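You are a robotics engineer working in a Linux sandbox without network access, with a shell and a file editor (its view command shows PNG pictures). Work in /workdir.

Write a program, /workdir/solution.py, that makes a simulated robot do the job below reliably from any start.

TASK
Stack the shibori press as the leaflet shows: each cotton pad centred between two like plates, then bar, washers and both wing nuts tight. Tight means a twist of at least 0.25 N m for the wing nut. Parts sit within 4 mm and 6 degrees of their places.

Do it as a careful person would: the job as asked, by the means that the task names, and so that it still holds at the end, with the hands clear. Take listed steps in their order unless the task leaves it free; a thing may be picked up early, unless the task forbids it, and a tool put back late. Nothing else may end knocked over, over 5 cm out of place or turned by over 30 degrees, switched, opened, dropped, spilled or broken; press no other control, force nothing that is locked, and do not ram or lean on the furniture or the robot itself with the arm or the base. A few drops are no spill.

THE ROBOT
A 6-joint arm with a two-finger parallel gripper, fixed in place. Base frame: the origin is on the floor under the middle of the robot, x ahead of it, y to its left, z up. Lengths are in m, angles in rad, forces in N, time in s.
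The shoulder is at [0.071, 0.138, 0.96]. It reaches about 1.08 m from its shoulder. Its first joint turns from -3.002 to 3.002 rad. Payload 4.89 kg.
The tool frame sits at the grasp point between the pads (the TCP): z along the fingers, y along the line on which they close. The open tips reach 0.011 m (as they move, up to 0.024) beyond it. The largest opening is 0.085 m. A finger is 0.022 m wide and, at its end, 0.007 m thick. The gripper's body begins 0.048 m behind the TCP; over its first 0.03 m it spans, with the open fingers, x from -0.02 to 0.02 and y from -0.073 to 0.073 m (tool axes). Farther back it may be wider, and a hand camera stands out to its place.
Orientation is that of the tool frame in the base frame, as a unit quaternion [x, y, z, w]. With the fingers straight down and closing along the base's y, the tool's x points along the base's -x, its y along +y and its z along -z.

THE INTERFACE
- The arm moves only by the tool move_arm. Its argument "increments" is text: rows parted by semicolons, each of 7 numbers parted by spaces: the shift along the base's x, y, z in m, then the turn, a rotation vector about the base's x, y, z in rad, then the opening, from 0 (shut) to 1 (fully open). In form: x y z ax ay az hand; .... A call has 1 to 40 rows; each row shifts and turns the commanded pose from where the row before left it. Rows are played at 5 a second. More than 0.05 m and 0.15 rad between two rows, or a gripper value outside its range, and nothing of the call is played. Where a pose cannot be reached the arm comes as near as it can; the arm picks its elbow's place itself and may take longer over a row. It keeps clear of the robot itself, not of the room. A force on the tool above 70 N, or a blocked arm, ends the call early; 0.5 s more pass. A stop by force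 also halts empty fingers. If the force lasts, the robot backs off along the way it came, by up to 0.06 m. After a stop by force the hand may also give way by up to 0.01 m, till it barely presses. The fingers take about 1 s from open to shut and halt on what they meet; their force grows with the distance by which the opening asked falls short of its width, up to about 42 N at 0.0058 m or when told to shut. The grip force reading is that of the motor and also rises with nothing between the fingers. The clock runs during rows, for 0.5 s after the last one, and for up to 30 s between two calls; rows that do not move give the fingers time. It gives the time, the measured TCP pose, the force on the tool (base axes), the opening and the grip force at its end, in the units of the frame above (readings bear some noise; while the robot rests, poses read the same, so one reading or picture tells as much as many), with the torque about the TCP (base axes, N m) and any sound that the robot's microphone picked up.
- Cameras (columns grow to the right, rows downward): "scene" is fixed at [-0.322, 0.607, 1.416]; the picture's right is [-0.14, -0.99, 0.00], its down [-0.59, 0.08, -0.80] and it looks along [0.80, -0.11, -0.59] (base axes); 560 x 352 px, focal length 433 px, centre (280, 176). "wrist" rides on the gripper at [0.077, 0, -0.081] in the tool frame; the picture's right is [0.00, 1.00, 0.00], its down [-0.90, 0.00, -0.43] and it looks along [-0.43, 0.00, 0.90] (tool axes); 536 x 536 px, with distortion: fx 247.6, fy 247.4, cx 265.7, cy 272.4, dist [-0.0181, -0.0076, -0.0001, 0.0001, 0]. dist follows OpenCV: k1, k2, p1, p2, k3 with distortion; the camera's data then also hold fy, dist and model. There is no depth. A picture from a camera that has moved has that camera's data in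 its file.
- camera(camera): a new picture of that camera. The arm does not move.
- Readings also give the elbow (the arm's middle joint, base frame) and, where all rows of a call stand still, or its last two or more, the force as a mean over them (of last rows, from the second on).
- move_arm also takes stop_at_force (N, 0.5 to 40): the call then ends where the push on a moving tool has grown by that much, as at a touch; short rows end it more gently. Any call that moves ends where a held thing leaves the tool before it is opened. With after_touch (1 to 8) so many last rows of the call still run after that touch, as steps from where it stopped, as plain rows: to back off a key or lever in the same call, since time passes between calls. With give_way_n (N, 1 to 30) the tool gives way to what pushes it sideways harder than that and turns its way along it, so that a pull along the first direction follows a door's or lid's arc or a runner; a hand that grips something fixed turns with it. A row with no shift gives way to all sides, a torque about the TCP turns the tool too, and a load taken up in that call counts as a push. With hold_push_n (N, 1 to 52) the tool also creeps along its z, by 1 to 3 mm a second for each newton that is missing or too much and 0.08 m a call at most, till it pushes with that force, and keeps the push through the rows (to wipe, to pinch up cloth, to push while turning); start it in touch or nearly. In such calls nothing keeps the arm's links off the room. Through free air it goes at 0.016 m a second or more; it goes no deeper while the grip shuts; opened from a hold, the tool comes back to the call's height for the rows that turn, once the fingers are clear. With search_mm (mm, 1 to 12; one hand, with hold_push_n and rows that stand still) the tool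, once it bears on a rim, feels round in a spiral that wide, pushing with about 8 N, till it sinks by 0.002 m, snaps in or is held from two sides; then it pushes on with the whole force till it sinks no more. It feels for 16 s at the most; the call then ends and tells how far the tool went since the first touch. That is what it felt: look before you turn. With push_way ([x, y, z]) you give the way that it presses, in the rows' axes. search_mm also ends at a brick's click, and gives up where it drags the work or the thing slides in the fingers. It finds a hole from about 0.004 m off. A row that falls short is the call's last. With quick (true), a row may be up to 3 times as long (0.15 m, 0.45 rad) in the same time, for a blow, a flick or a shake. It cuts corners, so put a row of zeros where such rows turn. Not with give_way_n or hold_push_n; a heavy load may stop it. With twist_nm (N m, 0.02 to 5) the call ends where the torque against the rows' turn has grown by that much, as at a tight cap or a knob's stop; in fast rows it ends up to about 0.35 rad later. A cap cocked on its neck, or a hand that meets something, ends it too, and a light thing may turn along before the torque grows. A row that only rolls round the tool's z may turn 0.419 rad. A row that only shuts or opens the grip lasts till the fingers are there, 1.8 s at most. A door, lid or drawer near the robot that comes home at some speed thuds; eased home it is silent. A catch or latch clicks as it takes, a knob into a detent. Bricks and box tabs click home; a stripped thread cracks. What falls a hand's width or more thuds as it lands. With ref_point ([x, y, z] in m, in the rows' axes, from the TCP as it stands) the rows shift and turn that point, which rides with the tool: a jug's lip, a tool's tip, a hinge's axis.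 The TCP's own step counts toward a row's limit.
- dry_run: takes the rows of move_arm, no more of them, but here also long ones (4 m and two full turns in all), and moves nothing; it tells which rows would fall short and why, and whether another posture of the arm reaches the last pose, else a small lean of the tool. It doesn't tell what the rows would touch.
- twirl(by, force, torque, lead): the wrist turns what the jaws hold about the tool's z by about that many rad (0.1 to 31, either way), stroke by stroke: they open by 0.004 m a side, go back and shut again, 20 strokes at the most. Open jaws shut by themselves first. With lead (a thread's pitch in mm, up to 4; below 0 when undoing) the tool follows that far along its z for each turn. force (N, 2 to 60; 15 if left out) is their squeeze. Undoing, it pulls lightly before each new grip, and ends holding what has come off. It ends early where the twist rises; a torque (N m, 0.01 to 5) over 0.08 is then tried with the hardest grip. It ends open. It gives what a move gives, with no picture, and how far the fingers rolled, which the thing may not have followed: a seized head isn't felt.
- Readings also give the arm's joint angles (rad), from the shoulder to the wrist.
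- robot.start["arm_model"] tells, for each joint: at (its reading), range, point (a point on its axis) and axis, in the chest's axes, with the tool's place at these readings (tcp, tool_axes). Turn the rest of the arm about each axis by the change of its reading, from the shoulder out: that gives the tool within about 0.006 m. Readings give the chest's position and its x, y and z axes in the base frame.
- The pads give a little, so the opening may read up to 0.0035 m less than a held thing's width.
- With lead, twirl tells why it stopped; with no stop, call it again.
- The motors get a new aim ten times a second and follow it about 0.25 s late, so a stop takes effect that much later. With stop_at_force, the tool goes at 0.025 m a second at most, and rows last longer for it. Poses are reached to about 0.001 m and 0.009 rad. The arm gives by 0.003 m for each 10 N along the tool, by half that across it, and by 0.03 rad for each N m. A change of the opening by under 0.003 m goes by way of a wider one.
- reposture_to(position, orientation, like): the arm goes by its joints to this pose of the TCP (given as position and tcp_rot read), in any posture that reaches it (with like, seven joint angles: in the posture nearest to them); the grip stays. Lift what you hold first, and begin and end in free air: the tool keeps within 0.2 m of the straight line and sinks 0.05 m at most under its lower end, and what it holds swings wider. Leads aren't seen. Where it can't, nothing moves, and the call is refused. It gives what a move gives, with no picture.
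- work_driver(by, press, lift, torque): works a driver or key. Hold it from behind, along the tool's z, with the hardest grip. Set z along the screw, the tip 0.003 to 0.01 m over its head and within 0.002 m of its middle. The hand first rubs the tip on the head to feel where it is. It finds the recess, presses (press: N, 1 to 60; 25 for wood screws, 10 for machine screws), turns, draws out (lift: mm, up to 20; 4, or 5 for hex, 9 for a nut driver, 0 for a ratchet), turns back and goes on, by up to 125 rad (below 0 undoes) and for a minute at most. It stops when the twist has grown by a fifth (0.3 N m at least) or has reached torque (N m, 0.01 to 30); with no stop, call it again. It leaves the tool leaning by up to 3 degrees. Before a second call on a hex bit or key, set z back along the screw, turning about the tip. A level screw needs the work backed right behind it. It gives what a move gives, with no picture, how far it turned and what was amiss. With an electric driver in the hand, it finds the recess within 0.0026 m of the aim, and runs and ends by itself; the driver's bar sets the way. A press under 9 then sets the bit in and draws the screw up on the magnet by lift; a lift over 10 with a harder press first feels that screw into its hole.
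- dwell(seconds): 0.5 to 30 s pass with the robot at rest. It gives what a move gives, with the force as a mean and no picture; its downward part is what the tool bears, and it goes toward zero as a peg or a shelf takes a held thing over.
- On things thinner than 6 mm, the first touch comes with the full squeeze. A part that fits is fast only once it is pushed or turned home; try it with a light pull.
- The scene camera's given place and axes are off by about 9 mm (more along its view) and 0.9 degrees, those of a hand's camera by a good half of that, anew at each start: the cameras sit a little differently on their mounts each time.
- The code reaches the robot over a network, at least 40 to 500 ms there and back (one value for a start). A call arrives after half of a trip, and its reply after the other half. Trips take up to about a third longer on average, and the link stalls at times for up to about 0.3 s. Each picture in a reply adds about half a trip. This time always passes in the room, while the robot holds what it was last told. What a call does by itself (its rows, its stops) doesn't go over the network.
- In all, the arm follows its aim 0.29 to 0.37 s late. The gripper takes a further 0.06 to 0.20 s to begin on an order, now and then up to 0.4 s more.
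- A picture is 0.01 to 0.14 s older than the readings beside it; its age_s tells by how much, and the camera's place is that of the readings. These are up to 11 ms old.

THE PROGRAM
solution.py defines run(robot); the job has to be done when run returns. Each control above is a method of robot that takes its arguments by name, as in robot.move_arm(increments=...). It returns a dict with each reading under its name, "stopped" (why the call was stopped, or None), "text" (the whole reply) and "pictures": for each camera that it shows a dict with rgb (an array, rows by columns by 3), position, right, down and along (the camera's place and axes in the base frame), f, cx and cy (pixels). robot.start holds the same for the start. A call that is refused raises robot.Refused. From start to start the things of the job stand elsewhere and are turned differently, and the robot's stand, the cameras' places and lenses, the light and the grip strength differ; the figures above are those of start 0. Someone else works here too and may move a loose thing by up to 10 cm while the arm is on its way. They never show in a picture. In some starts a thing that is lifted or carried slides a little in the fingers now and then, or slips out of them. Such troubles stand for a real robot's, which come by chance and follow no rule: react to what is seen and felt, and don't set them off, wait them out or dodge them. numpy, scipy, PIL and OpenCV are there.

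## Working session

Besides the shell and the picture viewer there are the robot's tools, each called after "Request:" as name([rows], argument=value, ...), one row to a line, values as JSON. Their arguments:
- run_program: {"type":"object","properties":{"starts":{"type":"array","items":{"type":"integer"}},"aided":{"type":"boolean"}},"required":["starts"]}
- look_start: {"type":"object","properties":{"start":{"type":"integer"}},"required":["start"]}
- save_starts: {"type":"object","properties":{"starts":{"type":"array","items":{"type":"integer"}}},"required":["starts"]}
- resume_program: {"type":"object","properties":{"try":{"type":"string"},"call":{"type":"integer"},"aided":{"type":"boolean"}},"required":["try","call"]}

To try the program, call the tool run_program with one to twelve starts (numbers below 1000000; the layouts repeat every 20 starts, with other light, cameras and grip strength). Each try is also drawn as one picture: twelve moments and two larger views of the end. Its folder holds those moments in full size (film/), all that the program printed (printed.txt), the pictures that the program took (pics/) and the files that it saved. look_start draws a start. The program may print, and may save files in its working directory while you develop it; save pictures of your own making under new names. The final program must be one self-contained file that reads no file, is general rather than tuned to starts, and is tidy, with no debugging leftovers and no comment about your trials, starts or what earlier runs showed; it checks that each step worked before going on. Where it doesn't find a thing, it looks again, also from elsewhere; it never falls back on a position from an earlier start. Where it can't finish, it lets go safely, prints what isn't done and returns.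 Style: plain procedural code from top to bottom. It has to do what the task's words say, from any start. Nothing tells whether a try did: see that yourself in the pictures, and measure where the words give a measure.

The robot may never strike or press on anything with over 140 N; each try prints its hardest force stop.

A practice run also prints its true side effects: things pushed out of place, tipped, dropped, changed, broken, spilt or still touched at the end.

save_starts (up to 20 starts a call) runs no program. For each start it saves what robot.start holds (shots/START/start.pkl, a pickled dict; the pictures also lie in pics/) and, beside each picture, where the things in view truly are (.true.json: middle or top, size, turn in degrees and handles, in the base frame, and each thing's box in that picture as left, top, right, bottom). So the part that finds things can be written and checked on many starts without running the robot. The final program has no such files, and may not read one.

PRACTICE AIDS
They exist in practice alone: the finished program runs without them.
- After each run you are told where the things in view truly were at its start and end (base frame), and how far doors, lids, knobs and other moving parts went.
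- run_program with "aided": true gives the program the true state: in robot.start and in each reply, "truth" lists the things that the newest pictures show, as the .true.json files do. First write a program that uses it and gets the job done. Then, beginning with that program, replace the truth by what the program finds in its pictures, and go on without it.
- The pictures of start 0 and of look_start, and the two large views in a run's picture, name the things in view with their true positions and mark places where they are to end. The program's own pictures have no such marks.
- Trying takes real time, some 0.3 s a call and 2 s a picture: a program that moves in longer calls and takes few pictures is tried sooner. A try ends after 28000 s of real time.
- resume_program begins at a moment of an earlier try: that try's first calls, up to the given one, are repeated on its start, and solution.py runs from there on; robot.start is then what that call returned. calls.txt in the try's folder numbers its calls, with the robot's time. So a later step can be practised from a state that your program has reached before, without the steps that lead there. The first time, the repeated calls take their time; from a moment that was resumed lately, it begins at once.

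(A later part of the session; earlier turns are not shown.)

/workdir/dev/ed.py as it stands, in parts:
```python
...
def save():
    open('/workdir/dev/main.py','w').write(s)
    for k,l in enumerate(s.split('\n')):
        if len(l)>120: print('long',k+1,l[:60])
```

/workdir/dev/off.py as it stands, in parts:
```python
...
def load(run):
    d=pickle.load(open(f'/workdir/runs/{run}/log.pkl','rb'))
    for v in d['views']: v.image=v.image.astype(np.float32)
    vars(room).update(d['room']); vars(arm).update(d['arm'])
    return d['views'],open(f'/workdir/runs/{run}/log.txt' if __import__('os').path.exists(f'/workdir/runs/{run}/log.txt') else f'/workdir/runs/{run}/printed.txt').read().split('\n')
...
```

View /tmp/m87.png

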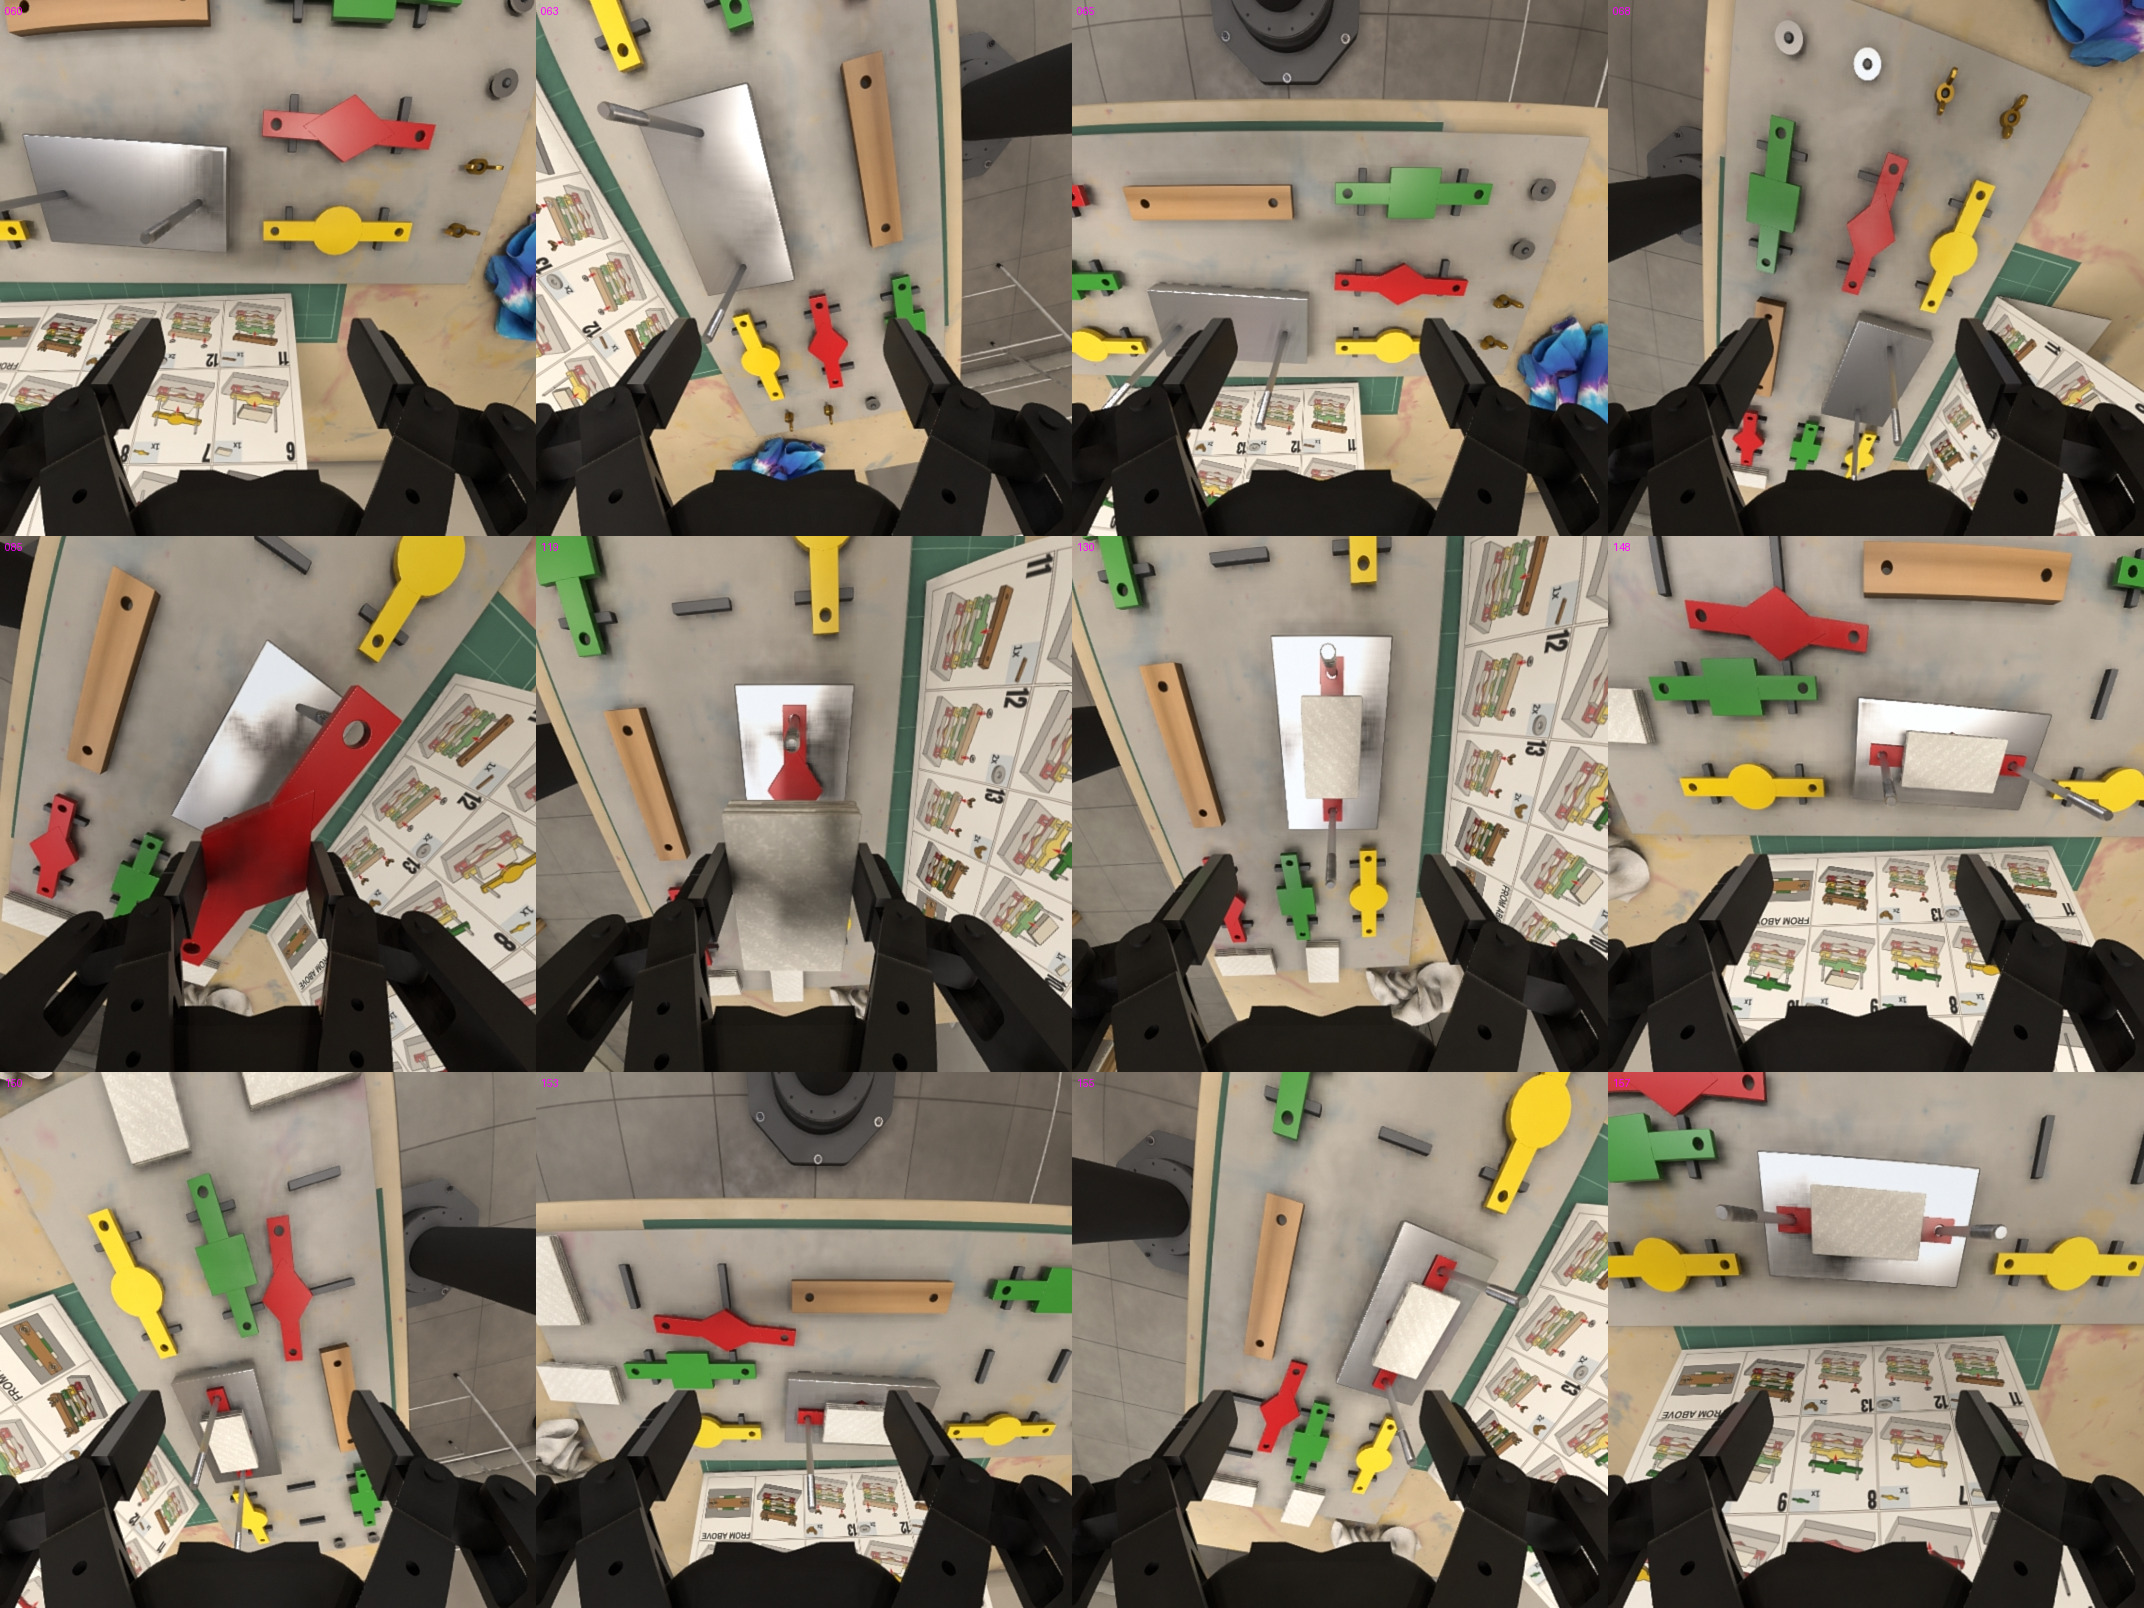

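```bash
cd /workdir; sed -n 128,194p solution.py; sed -n 1024,1136p solution.py
```

```text
# ---------------------------------------------------------------- the parts and the hand

def model(solids, holes, top, spacing=0.003, **facts):
    """Samples the edges of a part made of convex solids, with round holes in its top face."""
    planes = [faces(solid) for solid in solids]
    rows = []
    for k, corners in enumerate(solids):
        hull = ConvexHull(corners)
        for i, neighbours in enumerate(hull.neighbors):
            for j in neighbours[neighbours > i]:
                n1, n2 = hull.equations[[i, j], :3]
                a, b = corners[np.intersect1d(hull.simplices[i], hull.simplices[j])]
                count = int(np.ceil(np.linalg.norm(b - a) / spacing)) if n1 @ n2 < 0.9999 else 0
                rows += [[*(a + (s + 0.5) / count * (b - a)), *unit(b - a), *n1, *n2, k] for s in range(count)]
    for x, radius in holes:
        for a in np.arange(16) * np.pi / 8:
            rows.append([*([x, 0, top] + radius * heading(a)), *heading(a + np.pi / 2), *UP, *-heading(a), -1])
    rows = np.array(rows)
    for k, solid in enumerate(planes):
        rows = rows[np.isin(rows[:, 12], (k, -1)) | (outside(solid, rows[:, :3]) > 1e-4)]
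    return SimpleNamespace(solids=solids, planes=planes, holes=holes, top=top, points=rows[:, :3],
                           tangents=rows[:, 3:6], normals=rows[:, 6:12].reshape(-1, 2, 3), owner=rows[:, 12],
                           radius=np.linalg.norm(np.vstack(solids), axis=1).max() + 0.002,
                           small=np.abs(rows[:, :2]).max() < 0.03, **facts)


def plate(middle, **facts):
    solids = [prism(oblong(0.1657, 0.0217), 0.0004, 0.008), prism(middle, 0.0004, 0.008)]
    return model(solids, [(-ROD, 0.005), (ROD, 0.005)], 0.008, height=0.008, tips=0.001, enough=0.5, **facts)


# The solids follow the edges as they are seen, just inside the parts' bevels.
# colour: ranges of log(red / green), log(blue / green) and log(brightness), all against the board's grey.
# width, yaws, tips: the grip's opening, its turns against the part, the fingertips' height on the part.
# enough: the share of its edges that must show in the pictures.
WING = [(0.006, 0.0012), (0.013, 0.0045), (0.019, 0.0125), (0.0182, 0.02), (0.0114, 0.02), (0.006, 0.0105)]
WINGS = [np.array([[side * x, y, z] for x, z in WING for y in (-0.002, 0.002)]) for side in (-1, 1)]
RODS = [prism(ring(0.0038, x, 16), 0.0214, 0.1494) for x in (-ROD, ROD)]
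KINDS = {
    'red': plate(np.array([[0.0447, 0], [0, 0.0288], [-0.0447, 0], [0, -0.0288]]), name='red diamond plate',
                 colour=((0.25, 2), (-0.3, 0.5), (-3, 0.5)), width=0.0488, yaws=(0.572, -0.572)),
    'yellow': plate(ring(0.0279, corners=48), name='yellow round plate',
                    colour=((-0.25, 0.25), (-3, -0.3), (-0.5, 2)), width=0.056, yaws=(0,)),
    'green': plate(oblong(0.0517, 0.0517), name='green square plate',
                   colour=((-2, -0.2), (-2, -0.03), (-1.2, 1)), width=0.052, yaws=(0,)),
    'pad': model([prism(oblong(0.0993, 0.0553), 0, 0.0137)], [], 0.0137, name='cotton pad', height=0.014,
                 colour=((-0.2, 0.04), (-0.02, 0.25), (0.14, 2)), width=0.056, yaws=(0,), tips=0.002, enough=0.55),
    'bar': model([prism(oblong(0.1796, 0.0356), 0, 0.014)], [(-ROD, 0.005), (ROD, 0.005)], 0.014, name='bar',
                 height=0.014, colour=((0.09, 0.35), (-0.5, -0.11), (-0.8, 0.5)), width=0.036, yaws=(0,),
                 tips=0.002, enough=0.55),
    'washer': model([prism(ring(0.012), 0.0004, 0.003)], [(0, 0.0043)], 0.003, name='washer', height=0.003,
                    colour=((-0.2, 0.08), (-0.1, 0.3), (-0.9, 2)), width=0.024, yaws=np.arange(6) * np.pi / 6,
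                    tips=-0.0005, enough=0.45),
    'nut': model([prism(ring(0.008, corners=24), 0, 0.01)] + WINGS, [(0, 0.0041)], 0.01, 0.0015, name='wing nut',
                 height=0.02, colour=((-0.08, 0.45), (-2, -0.25), (-1.6, 0.8)), width=0.039, yaws=(np.pi / 2,),
                 tips=0.0105, enough=0.45),
    'base': model([prism(oblong(0.1992, 0.1092), 0, 0.0214)] + RODS, [], 0.0214, 0.004, name='press base',
                  colour=((-0.2, 0.06), (-0.03, 0.3), (-0.9, 2)), enough=0.35),
    'rods': model(RODS, [], 0.0214, enough=0.4),
    'rests': model([prism(oblong(0.006, 0.05, x), 0, REST_HEIGHT) for x in (-0.054, 0.054)], [], REST_HEIGHT),
    'peg': model([prism(ring(0.007, corners=12), 0, REST_HEIGHT), prism(ring(0.003, corners=6), 0, 0.014)], [], 0.014),
    'leaflet': model([np.array([[x, y, z] for x in (-0.26, 0.26) for y, z in ((0.19, 0), (0.36, 0.25), (0.4, 0))])],
                     [], 0.25, 0.03),
}
ALIKE = {'pad': ('base',), 'nut': ('yellow', 'bar'), 'yellow': ('nut',)}   # other things of about the same colour


# ---------------------------------------------------------------- picking up

def floor_under(item):
    """The height of the board, or of the table if the item has left the board."""
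    on_board = points_of(item)[:, 2].min() > room.level - BOARD_HEIGHT / 2
    return room.level if on_board else room.level - BOARD_HEIGHT


def times_tried(p, R):
    """How often the hand has gone for the present part in about that pose."""
    return sum(np.linalg.norm(p - q) < 0.012 and abs(R[:, 1] @ Q[:, 1]) > 0.9 and R[:, 2] @ Q[:, 2] > 0.97
               for q, Q in arm.tried)


def grip_pose(item):
    """The square grip on the item that is in reach, keeps clearest of other things and turns the wrist least."""
    m = KINDS[item.kind]
    level = turn(yaw_of(room.press.R if item.kind == 'washer' else item.R) * UP)
    if tilt_of(item.R) > (0.15 if m.small else 0.03):
        level = item.R
    # Low on the rods, a pad is held off its middle so that the camera stays clear of them.
    shift = 0.02 if item.kind == 'pad' and len(room.stack) == 1 else 0.0
    # Around a washer on the bar, the fingertips must come down within the bar's width.
    spares = (0.006,) if item.kind == 'washer' and item.p[2] > room.level + ROD_HEIGHT / 2 else (0.014, 0.008)
    dodges = ((0, 0), (-0.006, 0), (0.006, 0)) if m.small else ((0, 0), (0, -0.1), (0, 0.1))
    options = []
    for yaw, half, (aside, lean) in product(m.yaws, (0, np.pi), dodges):
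        R = level @ hand(yaw + half) @ turn([lean, 0, 0])
        sag = FINGER * abs(R[2, 0]) + (m.width / 2 + 0.012) * abs(R[2, 1])
        tips = max(m.tips, floor_under(item) + 0.0007 + sag - item.p[2])
        p = item.p + tips * level[:, 2] - tip_reach(m.width) * R[:, 2] + (shift + aside) * R[:, 0]
        wrist = abs(wrist_turn(p, R))
        if wrist > 2.6 or lean and tips + m.width / 2 * abs(lean) > m.height - 0.003:
            continue
        if apart(p, arm.p) < 0.03:
            wrist += 2 * np.linalg.norm(rotvec(R @ arm.R.T))
        for spare in spares:
            room_left = min(clearance(gap, p + 0.003 * UP, R, surroundings()) for gap in (m.width + spare, m.width))
            cost = wrist + 1000 * max(0.003 - room_left, 0) + 300 * (abs(aside) + tips - spare) + 12 * abs(lean)
            options.append((cost + 2 * times_tried(p, R) + 100 * (not reachable(p, R)), p, R, m.width + spare))
    return min(options, key=lambda option: option[0])[1:]


def remeasure(item, views):
    """The item as the views show it, or None. Its height is only put in question if it seems to have moved."""
    others = [room.press] + room.stack + room.loose
    known = min(resting_heights(), key=lambda height: abs(height - item.p[2]))
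    if abs(known - item.p[2]) < 0.001 and tilt_of(item.R) < 0.001:
        seen = thing(item.kind, item.p, item.R)
        fit([seen], views, FLAT, others, reaches=(5, 3, 2, 2))
        if apart(seen.p, item.p) < 0.002 and confirmed(seen, views, others):
            return seen
    seen = measure(item, views, {room.level, room.level + REST_HEIGHT, known}, others)
    return seen if confirmed(seen, views, others) else None


def sight(item):
    """Goes just over the item and measures it there, or from higher up if it does not show well; None if it is gone."""
    for attempt in range(3):
        p, R, arm.gap = grip_pose(item)
        above = p - max(0.03, KINDS[item.kind].height + 0.015) * R[:, 2]
        if attempt and apart(above, arm.p) < 0.006 and np.linalg.norm(rotvec(R @ arm.R.T)) < 0.15:
            break
        travel(above, R)
        seen = remeasure(item, [look()])
        if not seen:
            arm.gap, yaw = FULL_GAP, bearing(item.p)
            return remeasure(item, [view_from(item.p, 0.29, yaw + swing, ahead=ahead)
                                    for swing, ahead in ((-0.8, 0.0), (0.8, 0.1))])
        item = seen
    return item


def lift(item):
    """Raises what has just been gripped, feeling its way until it is free of the press; False if it is stuck."""
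    clear = overhead(arm.p, arm.R)[0][2] if apart(item.p, room.press.p) < 0.13 else arm.p[2] + 0.02
    return move((np.r_[arm.p[:2], clear], arm.R), step=0.005, rest=0, stop_at_force=10)


def pick(item):
    """Checks the item, grips it squarely and lifts it; False if it is not there or not held."""
    m, item = KINDS[item.kind], sight(item)
    if not item:
        return False
    p, R, arm.gap = grip_pose(item)
    arm.tried.append((p, R))
    ready = p - (m.height - m.tips + 0.004) * R[:, 2]
    if apart(ready, arm.p) > 0.02 or np.linalg.norm(rotvec(R @ arm.R.T)) > 0.2:
        travel(ready, R)
    else:
        move((ready, R), step=0.005, stop_at_force=8)
    settle(ready, R, tolerance=0.0008)
    move((p, R), step=0.003, stop_at_force=6)
    if np.linalg.norm(arm.p - p) > 0.003:
        return False
    settle(p, R, tolerance=0.001)
    if item.kind == 'washer' and abs(item.p[2] - room.level - REST_HEIGHT) > 0.002:
        # A washer that is off its peg is so thin that the fingertips have to touch what it lies on.
        lower(p[2] - 0.005, 0.001, 3)
    if not close_fingers() or not gripping(item.kind):
        return False
    # The fingers bring the part to their middle and square it up.
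    inside = arm.R.T @ (item.p - arm.p) * [1, 0, 1]
    twist = yaw_of(DOWN @ arm.R.T @ item.R)
    if item.kind == 'washer':
        twist = 0.0
    else:
        twist += min((wrap(-yaw - twist, np.pi) for yaw in m.yaws), key=abs)
    arm.held = thing(item.kind, inside, DOWN @ turn(twist * UP))
    return lift(item) and gripping(item.kind)


# ---------------------------------------------------------------- parts that lie badly
```

```bash
cd /workdir; python3 - <<'E'
from PIL import Image, ImageDraw
names='042 072 134 164 181 196 218 237 252 267 288 303 323 338 358 373 394 408 425 443 455 470 481 491'.split()
W=Image.new('RGB',(357*6,357*4))
for i,n in enumerate(names):
    im=Image.open(f'runs/042_start87/pics/{n}_wrist.png').convert('RGB').resize((357,357)); ImageDraw.Draw(im).text((5,5),n,fill=(255,0,255))
    W.paste(im,(357*(i%6),357*(i//6)))
W.save('/tmp/m87b.png')
E
```

```text
(no output)
```

View /tmp/m87b.png

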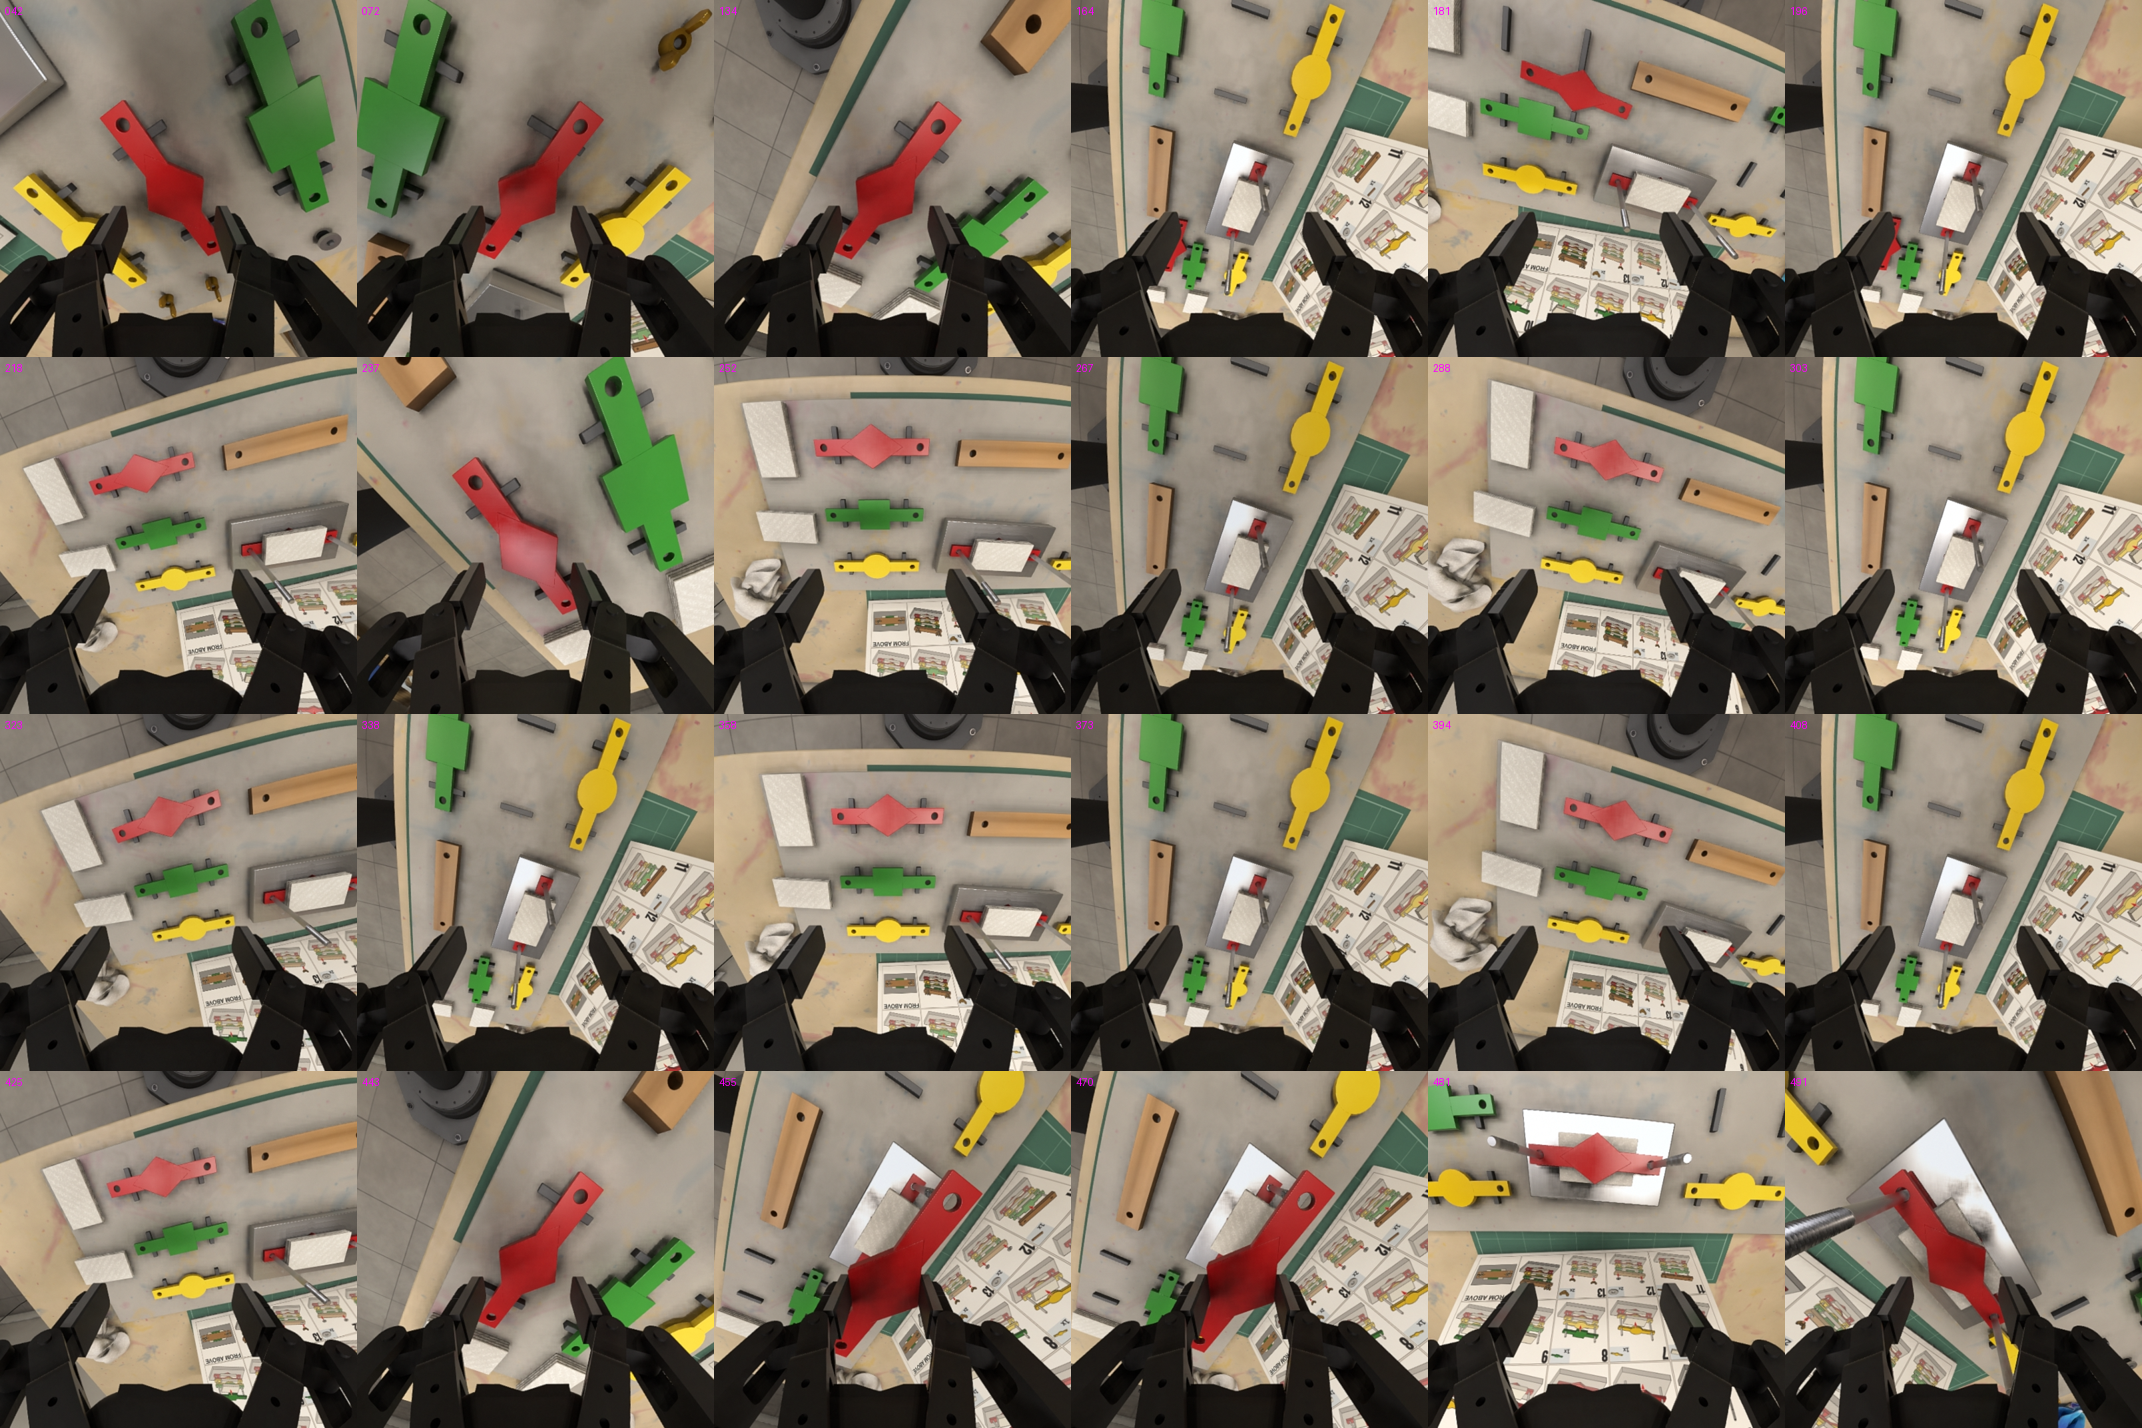

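```bash
cd /workdir; cat > /tmp/trk.py <<'E'
import json,glob,numpy as np,cv2
from PIL import Image
for f in sorted(glob.glob('runs/042_start87/pics/*_wrist.png')):
    c=json.load(open(f[:-4]+'.json')); im=np.array(Image.open(f).convert('RGB')).astype(int)
    m=((im[...,0]>150)&(im[...,1]>130)&(im[...,2]<0.4*im[...,1])).astype(np.uint8)
    n,l,st,_=cv2.connectedComponentsWithStats(m)
    out=[]
    for k in range(1,n):
        if st[k,4]<600: continue
        uv=np.argwhere(l==k)[:,::-1].astype(np.float32)
        K=np.array([[c['f'],0,c['cx']],[0,c['fy'],c['cy']],[0,0,1]])
        xy=cv2.undistortPoints(uv[:,None],K,np.array(c['dist']))[:,0]
        A=np.array([c['right'],c['down'],c['along']]); r=np.c_[xy,np.ones(len(xy))]@A; e=np.array(c['position'])
        P=e+r*((Z-e[2])/r[:,2:]) if (Z:=0.771) else 0
        (cx,cy),(w,h),a=cv2.minAreaRect((P[:,:2]*1000).astype(np.float32))
        if max(w,h)>155: out.append('(%.0f %.0f)'%(cx,cy))
    if out: print(f[-13:-10],*sorted(out),end=' | ')
E
python3 /tmp/trk.py; echo; sed -n 1138,1292p solution.py; sed -n '425,560p' runs/042_start87/calls.txt | awk '{printf "%s %s %s; ", $1,$2,substr($4,1,3)}'
```

```text
000 (325 648) (634 338) | 003 (333 649) (641 341) | 006 (329 652) | 008 (332 655) | 011 (333 660) | 014 (318 656) | 017 (334 652) (643 342) | 019 (641 340) | 022 (632 343) | 025 (647 345) | 029 (632 343) | 033 (332 649) (639 341) | 060 (330 652) | 063 (336 658) | 068 (320 654) | 102 (629 347) | 130 (629 347) | 148 (640 342) | 150 (644 347) | 153 (333 647) | 155 (629 344) | 157 (333 651) | 160 (643 348) | 162 (330 650) (640 339) | 164 (323 654) (634 351) | 181 (335 649) (641 342) | 183 (645 349) | 187 (631 341) | 190 (334 651) | 192 (644 348) | 194 (330 650) | 196 (323 654) (635 350) | 218 (638 339) | 222 (638 338) |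 227 (334 651) | 229 (644 348) | 231 (330 650) (641 339) | 233 (323 654) (634 351) | 252 (640 340) | 256 (638 336) | 260 (333 651) | 263 (643 348) | 265 (330 650) (640 339) | 267 (323 654) (635 351) | 288 (642 340) | 292 (642 339) | 296 (333 651) | 298 (644 348) | 300 (641 339) | 303 (323 654) (635 351) | 323 (638 339) | 327 (638 338) | 329 (627 347) | 331 (334 651) | 334 (644 348) | 336 (640 339) | 338 (323 654) (635 351) | 358 (640 340) | 362 (641 338) | 366 (333 651) | 368 (644 348) | 373 (323 654) (635 350) | 394 (642 341) | 398 (642 340) | 402 (334 650) | 404 (644 348) | 406 (639 340) | 408 (323 654) (634 350) | 425 (638 339) | 429 (639 338) | 434 (334 651) | 436 (644 348) | 438 (331 650) (641 339) | 440 (323 654) (635 350) | 481 (330 637) | 485 (328 635) (634 325) | 487 (320 641) (628 332) | 508 (637 326) | 513 (638 324) | 517 (330 638) | 521 (328 635) (635 324) | 523 (320 641) (627 331) | 526 (627 327) | 529 (329 636) (634 325) | 552 (634 324) | 556 (633 321) | 558 (623 329) | 
def flattest(kind, held_R):
    """The hand's lean, of those it can take near the bench, that brings a held part nearest to lying flat."""
    leans = product(np.linspace(-0.95, 0.6, 12), [0]) if kind == 'nut' else product(*[np.linspace(-0.45, 0.45, 7)] * 2)
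    return max((hand(0, lean) @ turn([side, 0, 0]) for lean, side in leans), key=lambda R: (R @ held_R)[2, 2])


def spots_on(item):
    """Points along the item's middle at which the hand may take it, each with a cost for being off its centre."""
    m = KINDS[item.kind]
    if m.small:
        return [(item.p + height * item.R[:, 2], 0) for height in ((0.006, 0.014) if item.kind == 'nut' else (0.0015,))]
    shifts = (0, -0.015, 0.015, -0.03, 0.03, -0.042, 0.042, -0.056, 0.056, -0.07, 0.07)
    return [(item.p + item.R @ [x, 0, m.height / 2], 20 * abs(x)) for x in shifts[:5 if item.kind == 'pad' else None]]


def clearest(options, things, gripped=()):
    """Of the options (cost, gap, p, R) the cheapest that is clear of the things, or None; untried ones come first."""
    before = [*things, *gripped]
    costs = [cost + 0.3 * abs(wrist_turn(p, R)) + 2 * times_tried(p, R) for cost, _, p, R in options]
    best, least = None, np.inf
    for k in np.argsort(costs):
        _, gap, p, R = options[k]
        if costs[k] < least and abs(wrist_turn(p, R)) < 2.6 - 0.3 * tilt_of(R @ DOWN) and reachable(p, R):
            room_left = clearance(gap, p, R, before)
            if room_left > 0 and gap > 0:
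                room_left = min(room_left, clearance(max(gap - 0.019, 0), p, R, things))
            cost = costs[k] + 300 * max(0.004 - room_left, 0)
            way_in = (p - back * R[:, 2] + up * UP for back, up in ((0.02, 0), (0.04, 0), (0.04, 0.03), (0.04, 0.06)))
            if room_left > 0 and cost < least and all(clearance(gap, q, R, before) > 0 for q in way_in):
                best, least = (gap, p, R), cost
    return best


def pinch(item, line, R):
    """The grips (cost, gap, p, R), at several depths, whose fingers go down along that line in that attitude."""
    section = (points_of(item) - line) @ R
    section = section[np.abs(section[:, 0]) < FINGER]
    left, right = section[:, 1].min(), section[:, 1].max()
    sag = FINGER * abs(R[2, 0]) + ((right - left) / 2 + 0.017) * abs(R[2, 1]) - (left + right) / 2 * R[2, 1]
    deepest = min(section[:, 2].max() - 0.001, (floor_under(item) + 0.001 + sag - line[2]) / R[2, 2])
    for rise in range(5):
        between = section - [0, 0, deepest - 0.003 * rise]
        between = between[between[:, 2] < 0]
        if len(between) < 6:
            return
        low, high = between[:, 1].min(), between[:, 1].max()
        touches = [between[np.abs(between[:, 1] - y) < 0.0015].mean(0) for y in (low, high)]
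        bite = min(min(-z, FINGER - abs(x)) for x, _, z in touches)
        skew = np.linalg.norm((touches[1] - touches[0])[::2]) / max(high - low, 0.003)
        if bite > 0.002 and high - low < FULL_GAP - 0.012:
            p = line + R @ [0, (low + high) / 2, deepest - 0.003 * rise - tip_reach(high - low)]
            yield 4 * skew + 500 * max(0.005 - bite, 0) + 0.1 * rise, min(high - low + 0.016, FULL_GAP), p, R


def pinches(item):
    """The grips (cost, gap, p, R) on a part that lies any way up; those that let it be laid flat cost less."""
    along = np.cross(item.R[:, 2], UP) if item.kind == 'washer' else item.R[:, 0]
    if KINDS[item.kind].small:
        attitudes = product(np.arange(16) * np.pi / 8, (0, -0.3, 0.3, -0.6, 0.6, -0.95), [0])
        asides = (0, -0.007, 0.007)
    else:
        attitudes, asides = product((0, np.pi), (0, -0.3, 0.3), (0, -0.2, 0.2, -0.4, 0.4, -0.6, 0.6)), (0,)
    options = []
    for swing, lean, side in attitudes:
        R = hand(np.arctan2(along[1], along[0]) + swing, lean) @ turn([side, 0, 0])
        tilt = tilt_of(flattest(item.kind, R.T @ item.R) @ R.T @ item.R)
        effort = 3 * tilt + 3 * (tilt > TOPPLE) + 0.5 * abs(lean) + abs(side)
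        for (spot, off_centre), aside in product(spots_on(item), asides):
            options += [(effort + off_centre + cost, *grip) for cost, *grip in pinch(item, spot + aside * R[:, 0], R)]
    return options


def touches(item):
    """The poses (cost, gap, p, R) in which the lowest point of the shut fingertips is just over the part."""
    points, spots, yaw = points_of(item), spots_on(item), yaw_of(item.R)
    if KINDS[item.kind].small:
        middle, yaw = points.mean(0), yaw_of(room.press.R)
        rim = [points[np.argmax(points @ heading(yaw + angle))] for angle in np.arange(8) * np.pi / 4]
        spots = [(middle, 0)] + [(middle + 0.7 * (point - middle), 0.6) for point in rim]
    options = []
    for spot, cost in spots:
        over = np.r_[spot[:2], points[np.linalg.norm((points - spot)[:, :2], axis=1) < 0.03, 2].max() + 0.003]
        for swing, lean, side in product(np.arange(8) * np.pi / 4, *[(0, -0.3, 0.3, -0.6, 0.6)] * 2):
            R = hand(yaw + swing, lean) @ turn([side, 0, 0])
            corner = np.r_[-np.sign(R[2, :2].round(3)) * [FINGER, FINGERTIP], tip_reach(0)]
            options.append((cost + abs(lean) + abs(side), 0, over - R @ corner, R))
    return options


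def ways_out(item):
    """Level shifts, the shortest first, that take a part past the other things to where it can be gripped squarely."""
    small, flat = KINDS[item.kind].small, turn(yaw_of(item.R) * UP)
    yaw, depth, step = (yaw_of(room.press.R), 0.002, 0.004) if small else (yaw_of(item.R), 0.0035, 0.01)
    # For each way that is still open: how many steps in a row have left the part free to be gripped.
    ways = dict.fromkeys(yaw + np.arange(8) * np.pi / 4, 0)
    for length in np.arange(step, 0.19, step):
        for angle in list(ways):
            p = item.p + length * heading(angle)
            lying = thing(item.kind, p if small and on_slab(p) else np.r_[p[:2], room.level], flat)
            ways[angle] = 0 if lies_badly(lying) else ways[angle] + 1
            if any(overlaps(thing(item.kind, p, item.R), other, depth) for other in surroundings()):
                del ways[angle]
            elif ways[angle] == 2:
                del ways[angle]
                yield p - item.p
    for length in (0.04, 0.012):
        yield length * unit((item.p - room.press.p) * [1, 1, 0])


def reach_in(gap, p, R):
    """Brings the fingers, along their own line, to a pose among other things; False if they do not get there."""
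    arm.gap = gap
    arm.tried.append((p, R))
    if travel(p - 0.04 * R[:, 2], R):
        move((p - 0.008 * R[:, 2], R), step=0.005, stop_at_force=6)
        settle(p - 0.008 * R[:, 2], R, tolerance=0.0008)
        move((p, R), step=0.003, stop_at_force=6)
    return np.linalg.norm(arm.p - p) < 0.006


def stroke(shift):
    """Moves the fingertips by that shift while they press down on a part; stops where it sticks."""
    count = int(np.ceil(np.linalg.norm(shift) / 0.012))
    for step in [np.zeros(3)] + [shift / count] * count:
        pushed = play([np.r_[step / 3, 0, 0, 0]] * 3, hold_push_n=6, push_way=[0, 0, -1])
        if not pushed or np.hypot(*arm.reading['contact_force'][:2]) > 11:
            break
    move((arm.p + 0.004 * UP, arm.R), step=0.002)


def drag(item):
    """Presses the shut fingertips on a part that is too hemmed in to be gripped, and draws it out."""
    options = [option for option in touches(item) if clearance(*option[1:], surroundings()) > 0]
    for shift in ways_out(item):
        passed = [thing(other.kind, other.p - s * shift, other.R) for other in surroundings() for s in (0, 0.3, 0.6, 1)]
        choice = clearest(options, passed)
        if choice:
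            if reach_in(*choice) and lower(arm.p[2] - 0.025, 0.002, 4):
                stroke(shift)
            return
    travel(*overhead(item.p, arm.R))


def shift_aside(item):
    """Takes a part that lies badly to a free spot, or at least draws it out to where it can be gripped."""
    choice = clearest(pinches(item), surroundings(), [item])
    if not choice:
        return drag(item)
    if reach_in(*choice) and close_fingers():
        arm.held = thing(item.kind, arm.R.T @ (item.p - arm.p), arm.R.T @ item.R)
        free = move((arm.p - 0.04 * arm.R[:, 2], arm.R), step=0.005, stop_at_force=10) and lift(item)
        if free and arm.reading['finger_gap'] > 0.001:
            set_aside()


425 1096.3 mov; 426 1099.0 mov; 427 1101.0 mov; 428 1103.8 mov; 429 1105.5 mov; 430 1106.8 mov; 431 1110.7 mov; 432 1111.0 cam; 433 1114.7 mov; 434 1115.0 cam; 435 1118.7 mov; 436 1119.0 cam; 437 1122.7 mov; 438 1123.0 cam; 439 1138.3 mov; 440 1144.0 mov; 441 1144.3 cam; 442 1146.6 mov; 443 1147.9 mov; 444 1149.8 mov; 445 1151.5 mov; 446 1153.2 mov; 447 1154.9 mov; 448 1156.8 mov; 449 1158.3 mov; 450 1164.9 mov; 451 1171.0 mov; 452 1178.5 mov; 453 1181.8 mov; 454 1183.9 mov; 455 1185.6 mov; 456 1188.3 mov; 457 1193.7 mov; 458 1194.0 cam; 459 1197.7 mov; 460 1198.0 cam; 461 1201.7 mov; 462 1202.0 cam; 463 1205.7 mov; 464 1206.0 cam; 465 1217.4 mov; 466 1217.7 cam; 467 1221.4 mov; 468 1221.7 cam; 469 1225.4 mov; 470 1225.7 cam; 471 1229.4 mov; 472 1229.8 cam; 473 1235.5 mov; 474 1237.0 mov; 475 1237.3 cam; 476 1240.6 mov; 477 1242.1 mov; 478 1242.4 cam; 479 1245.7 mov; 480 1247.2 mov; 481 1247.5 cam; 482 1254.2 mov; 483 1261.0 mov; 484 1263.5 mov; 485 1265.2 mov; 486 1266.9 mov; 487 1268.6 mov; 488 1270.3 mov; 489 1272.0 mov; 490 1273.5 mov; 491 1276.2 mov; 492 1278.1 mov; 493 1280.2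 mov; 494 1287.8 mov; 495 1291.1 mov; 496 1293.2 mov; 497 1295.0 mov; 498 1297.7 mov; 499 1301.4 mov; 500 1301.7 cam; 501 1305.4 mov; 502 1305.7 cam; 503 1309.4 mov; 504 1309.7 cam; 505 1313.4 mov; 506 1313.7 cam; 507 1323.5 mov; 
```

```bash
cd /workdir; python3 - <<'E'
from PIL import Image, ImageDraw
names='455 470 481 483 485 487 491 508 517 526 532 552'.split()
W=Image.new('RGB',(536*4,536*3))
for i,n in enumerate(names):
    im=Image.open(f'runs/042_start87/pics/{n}_wrist.png').convert('RGB'); ImageDraw.Draw(im).text((5,5),n,fill=(255,0,255))
    W.paste(im,(536*(i%4),536*(i//4)))
W.save('/tmp/m87c.png')
E
```

```text
(no output)
```

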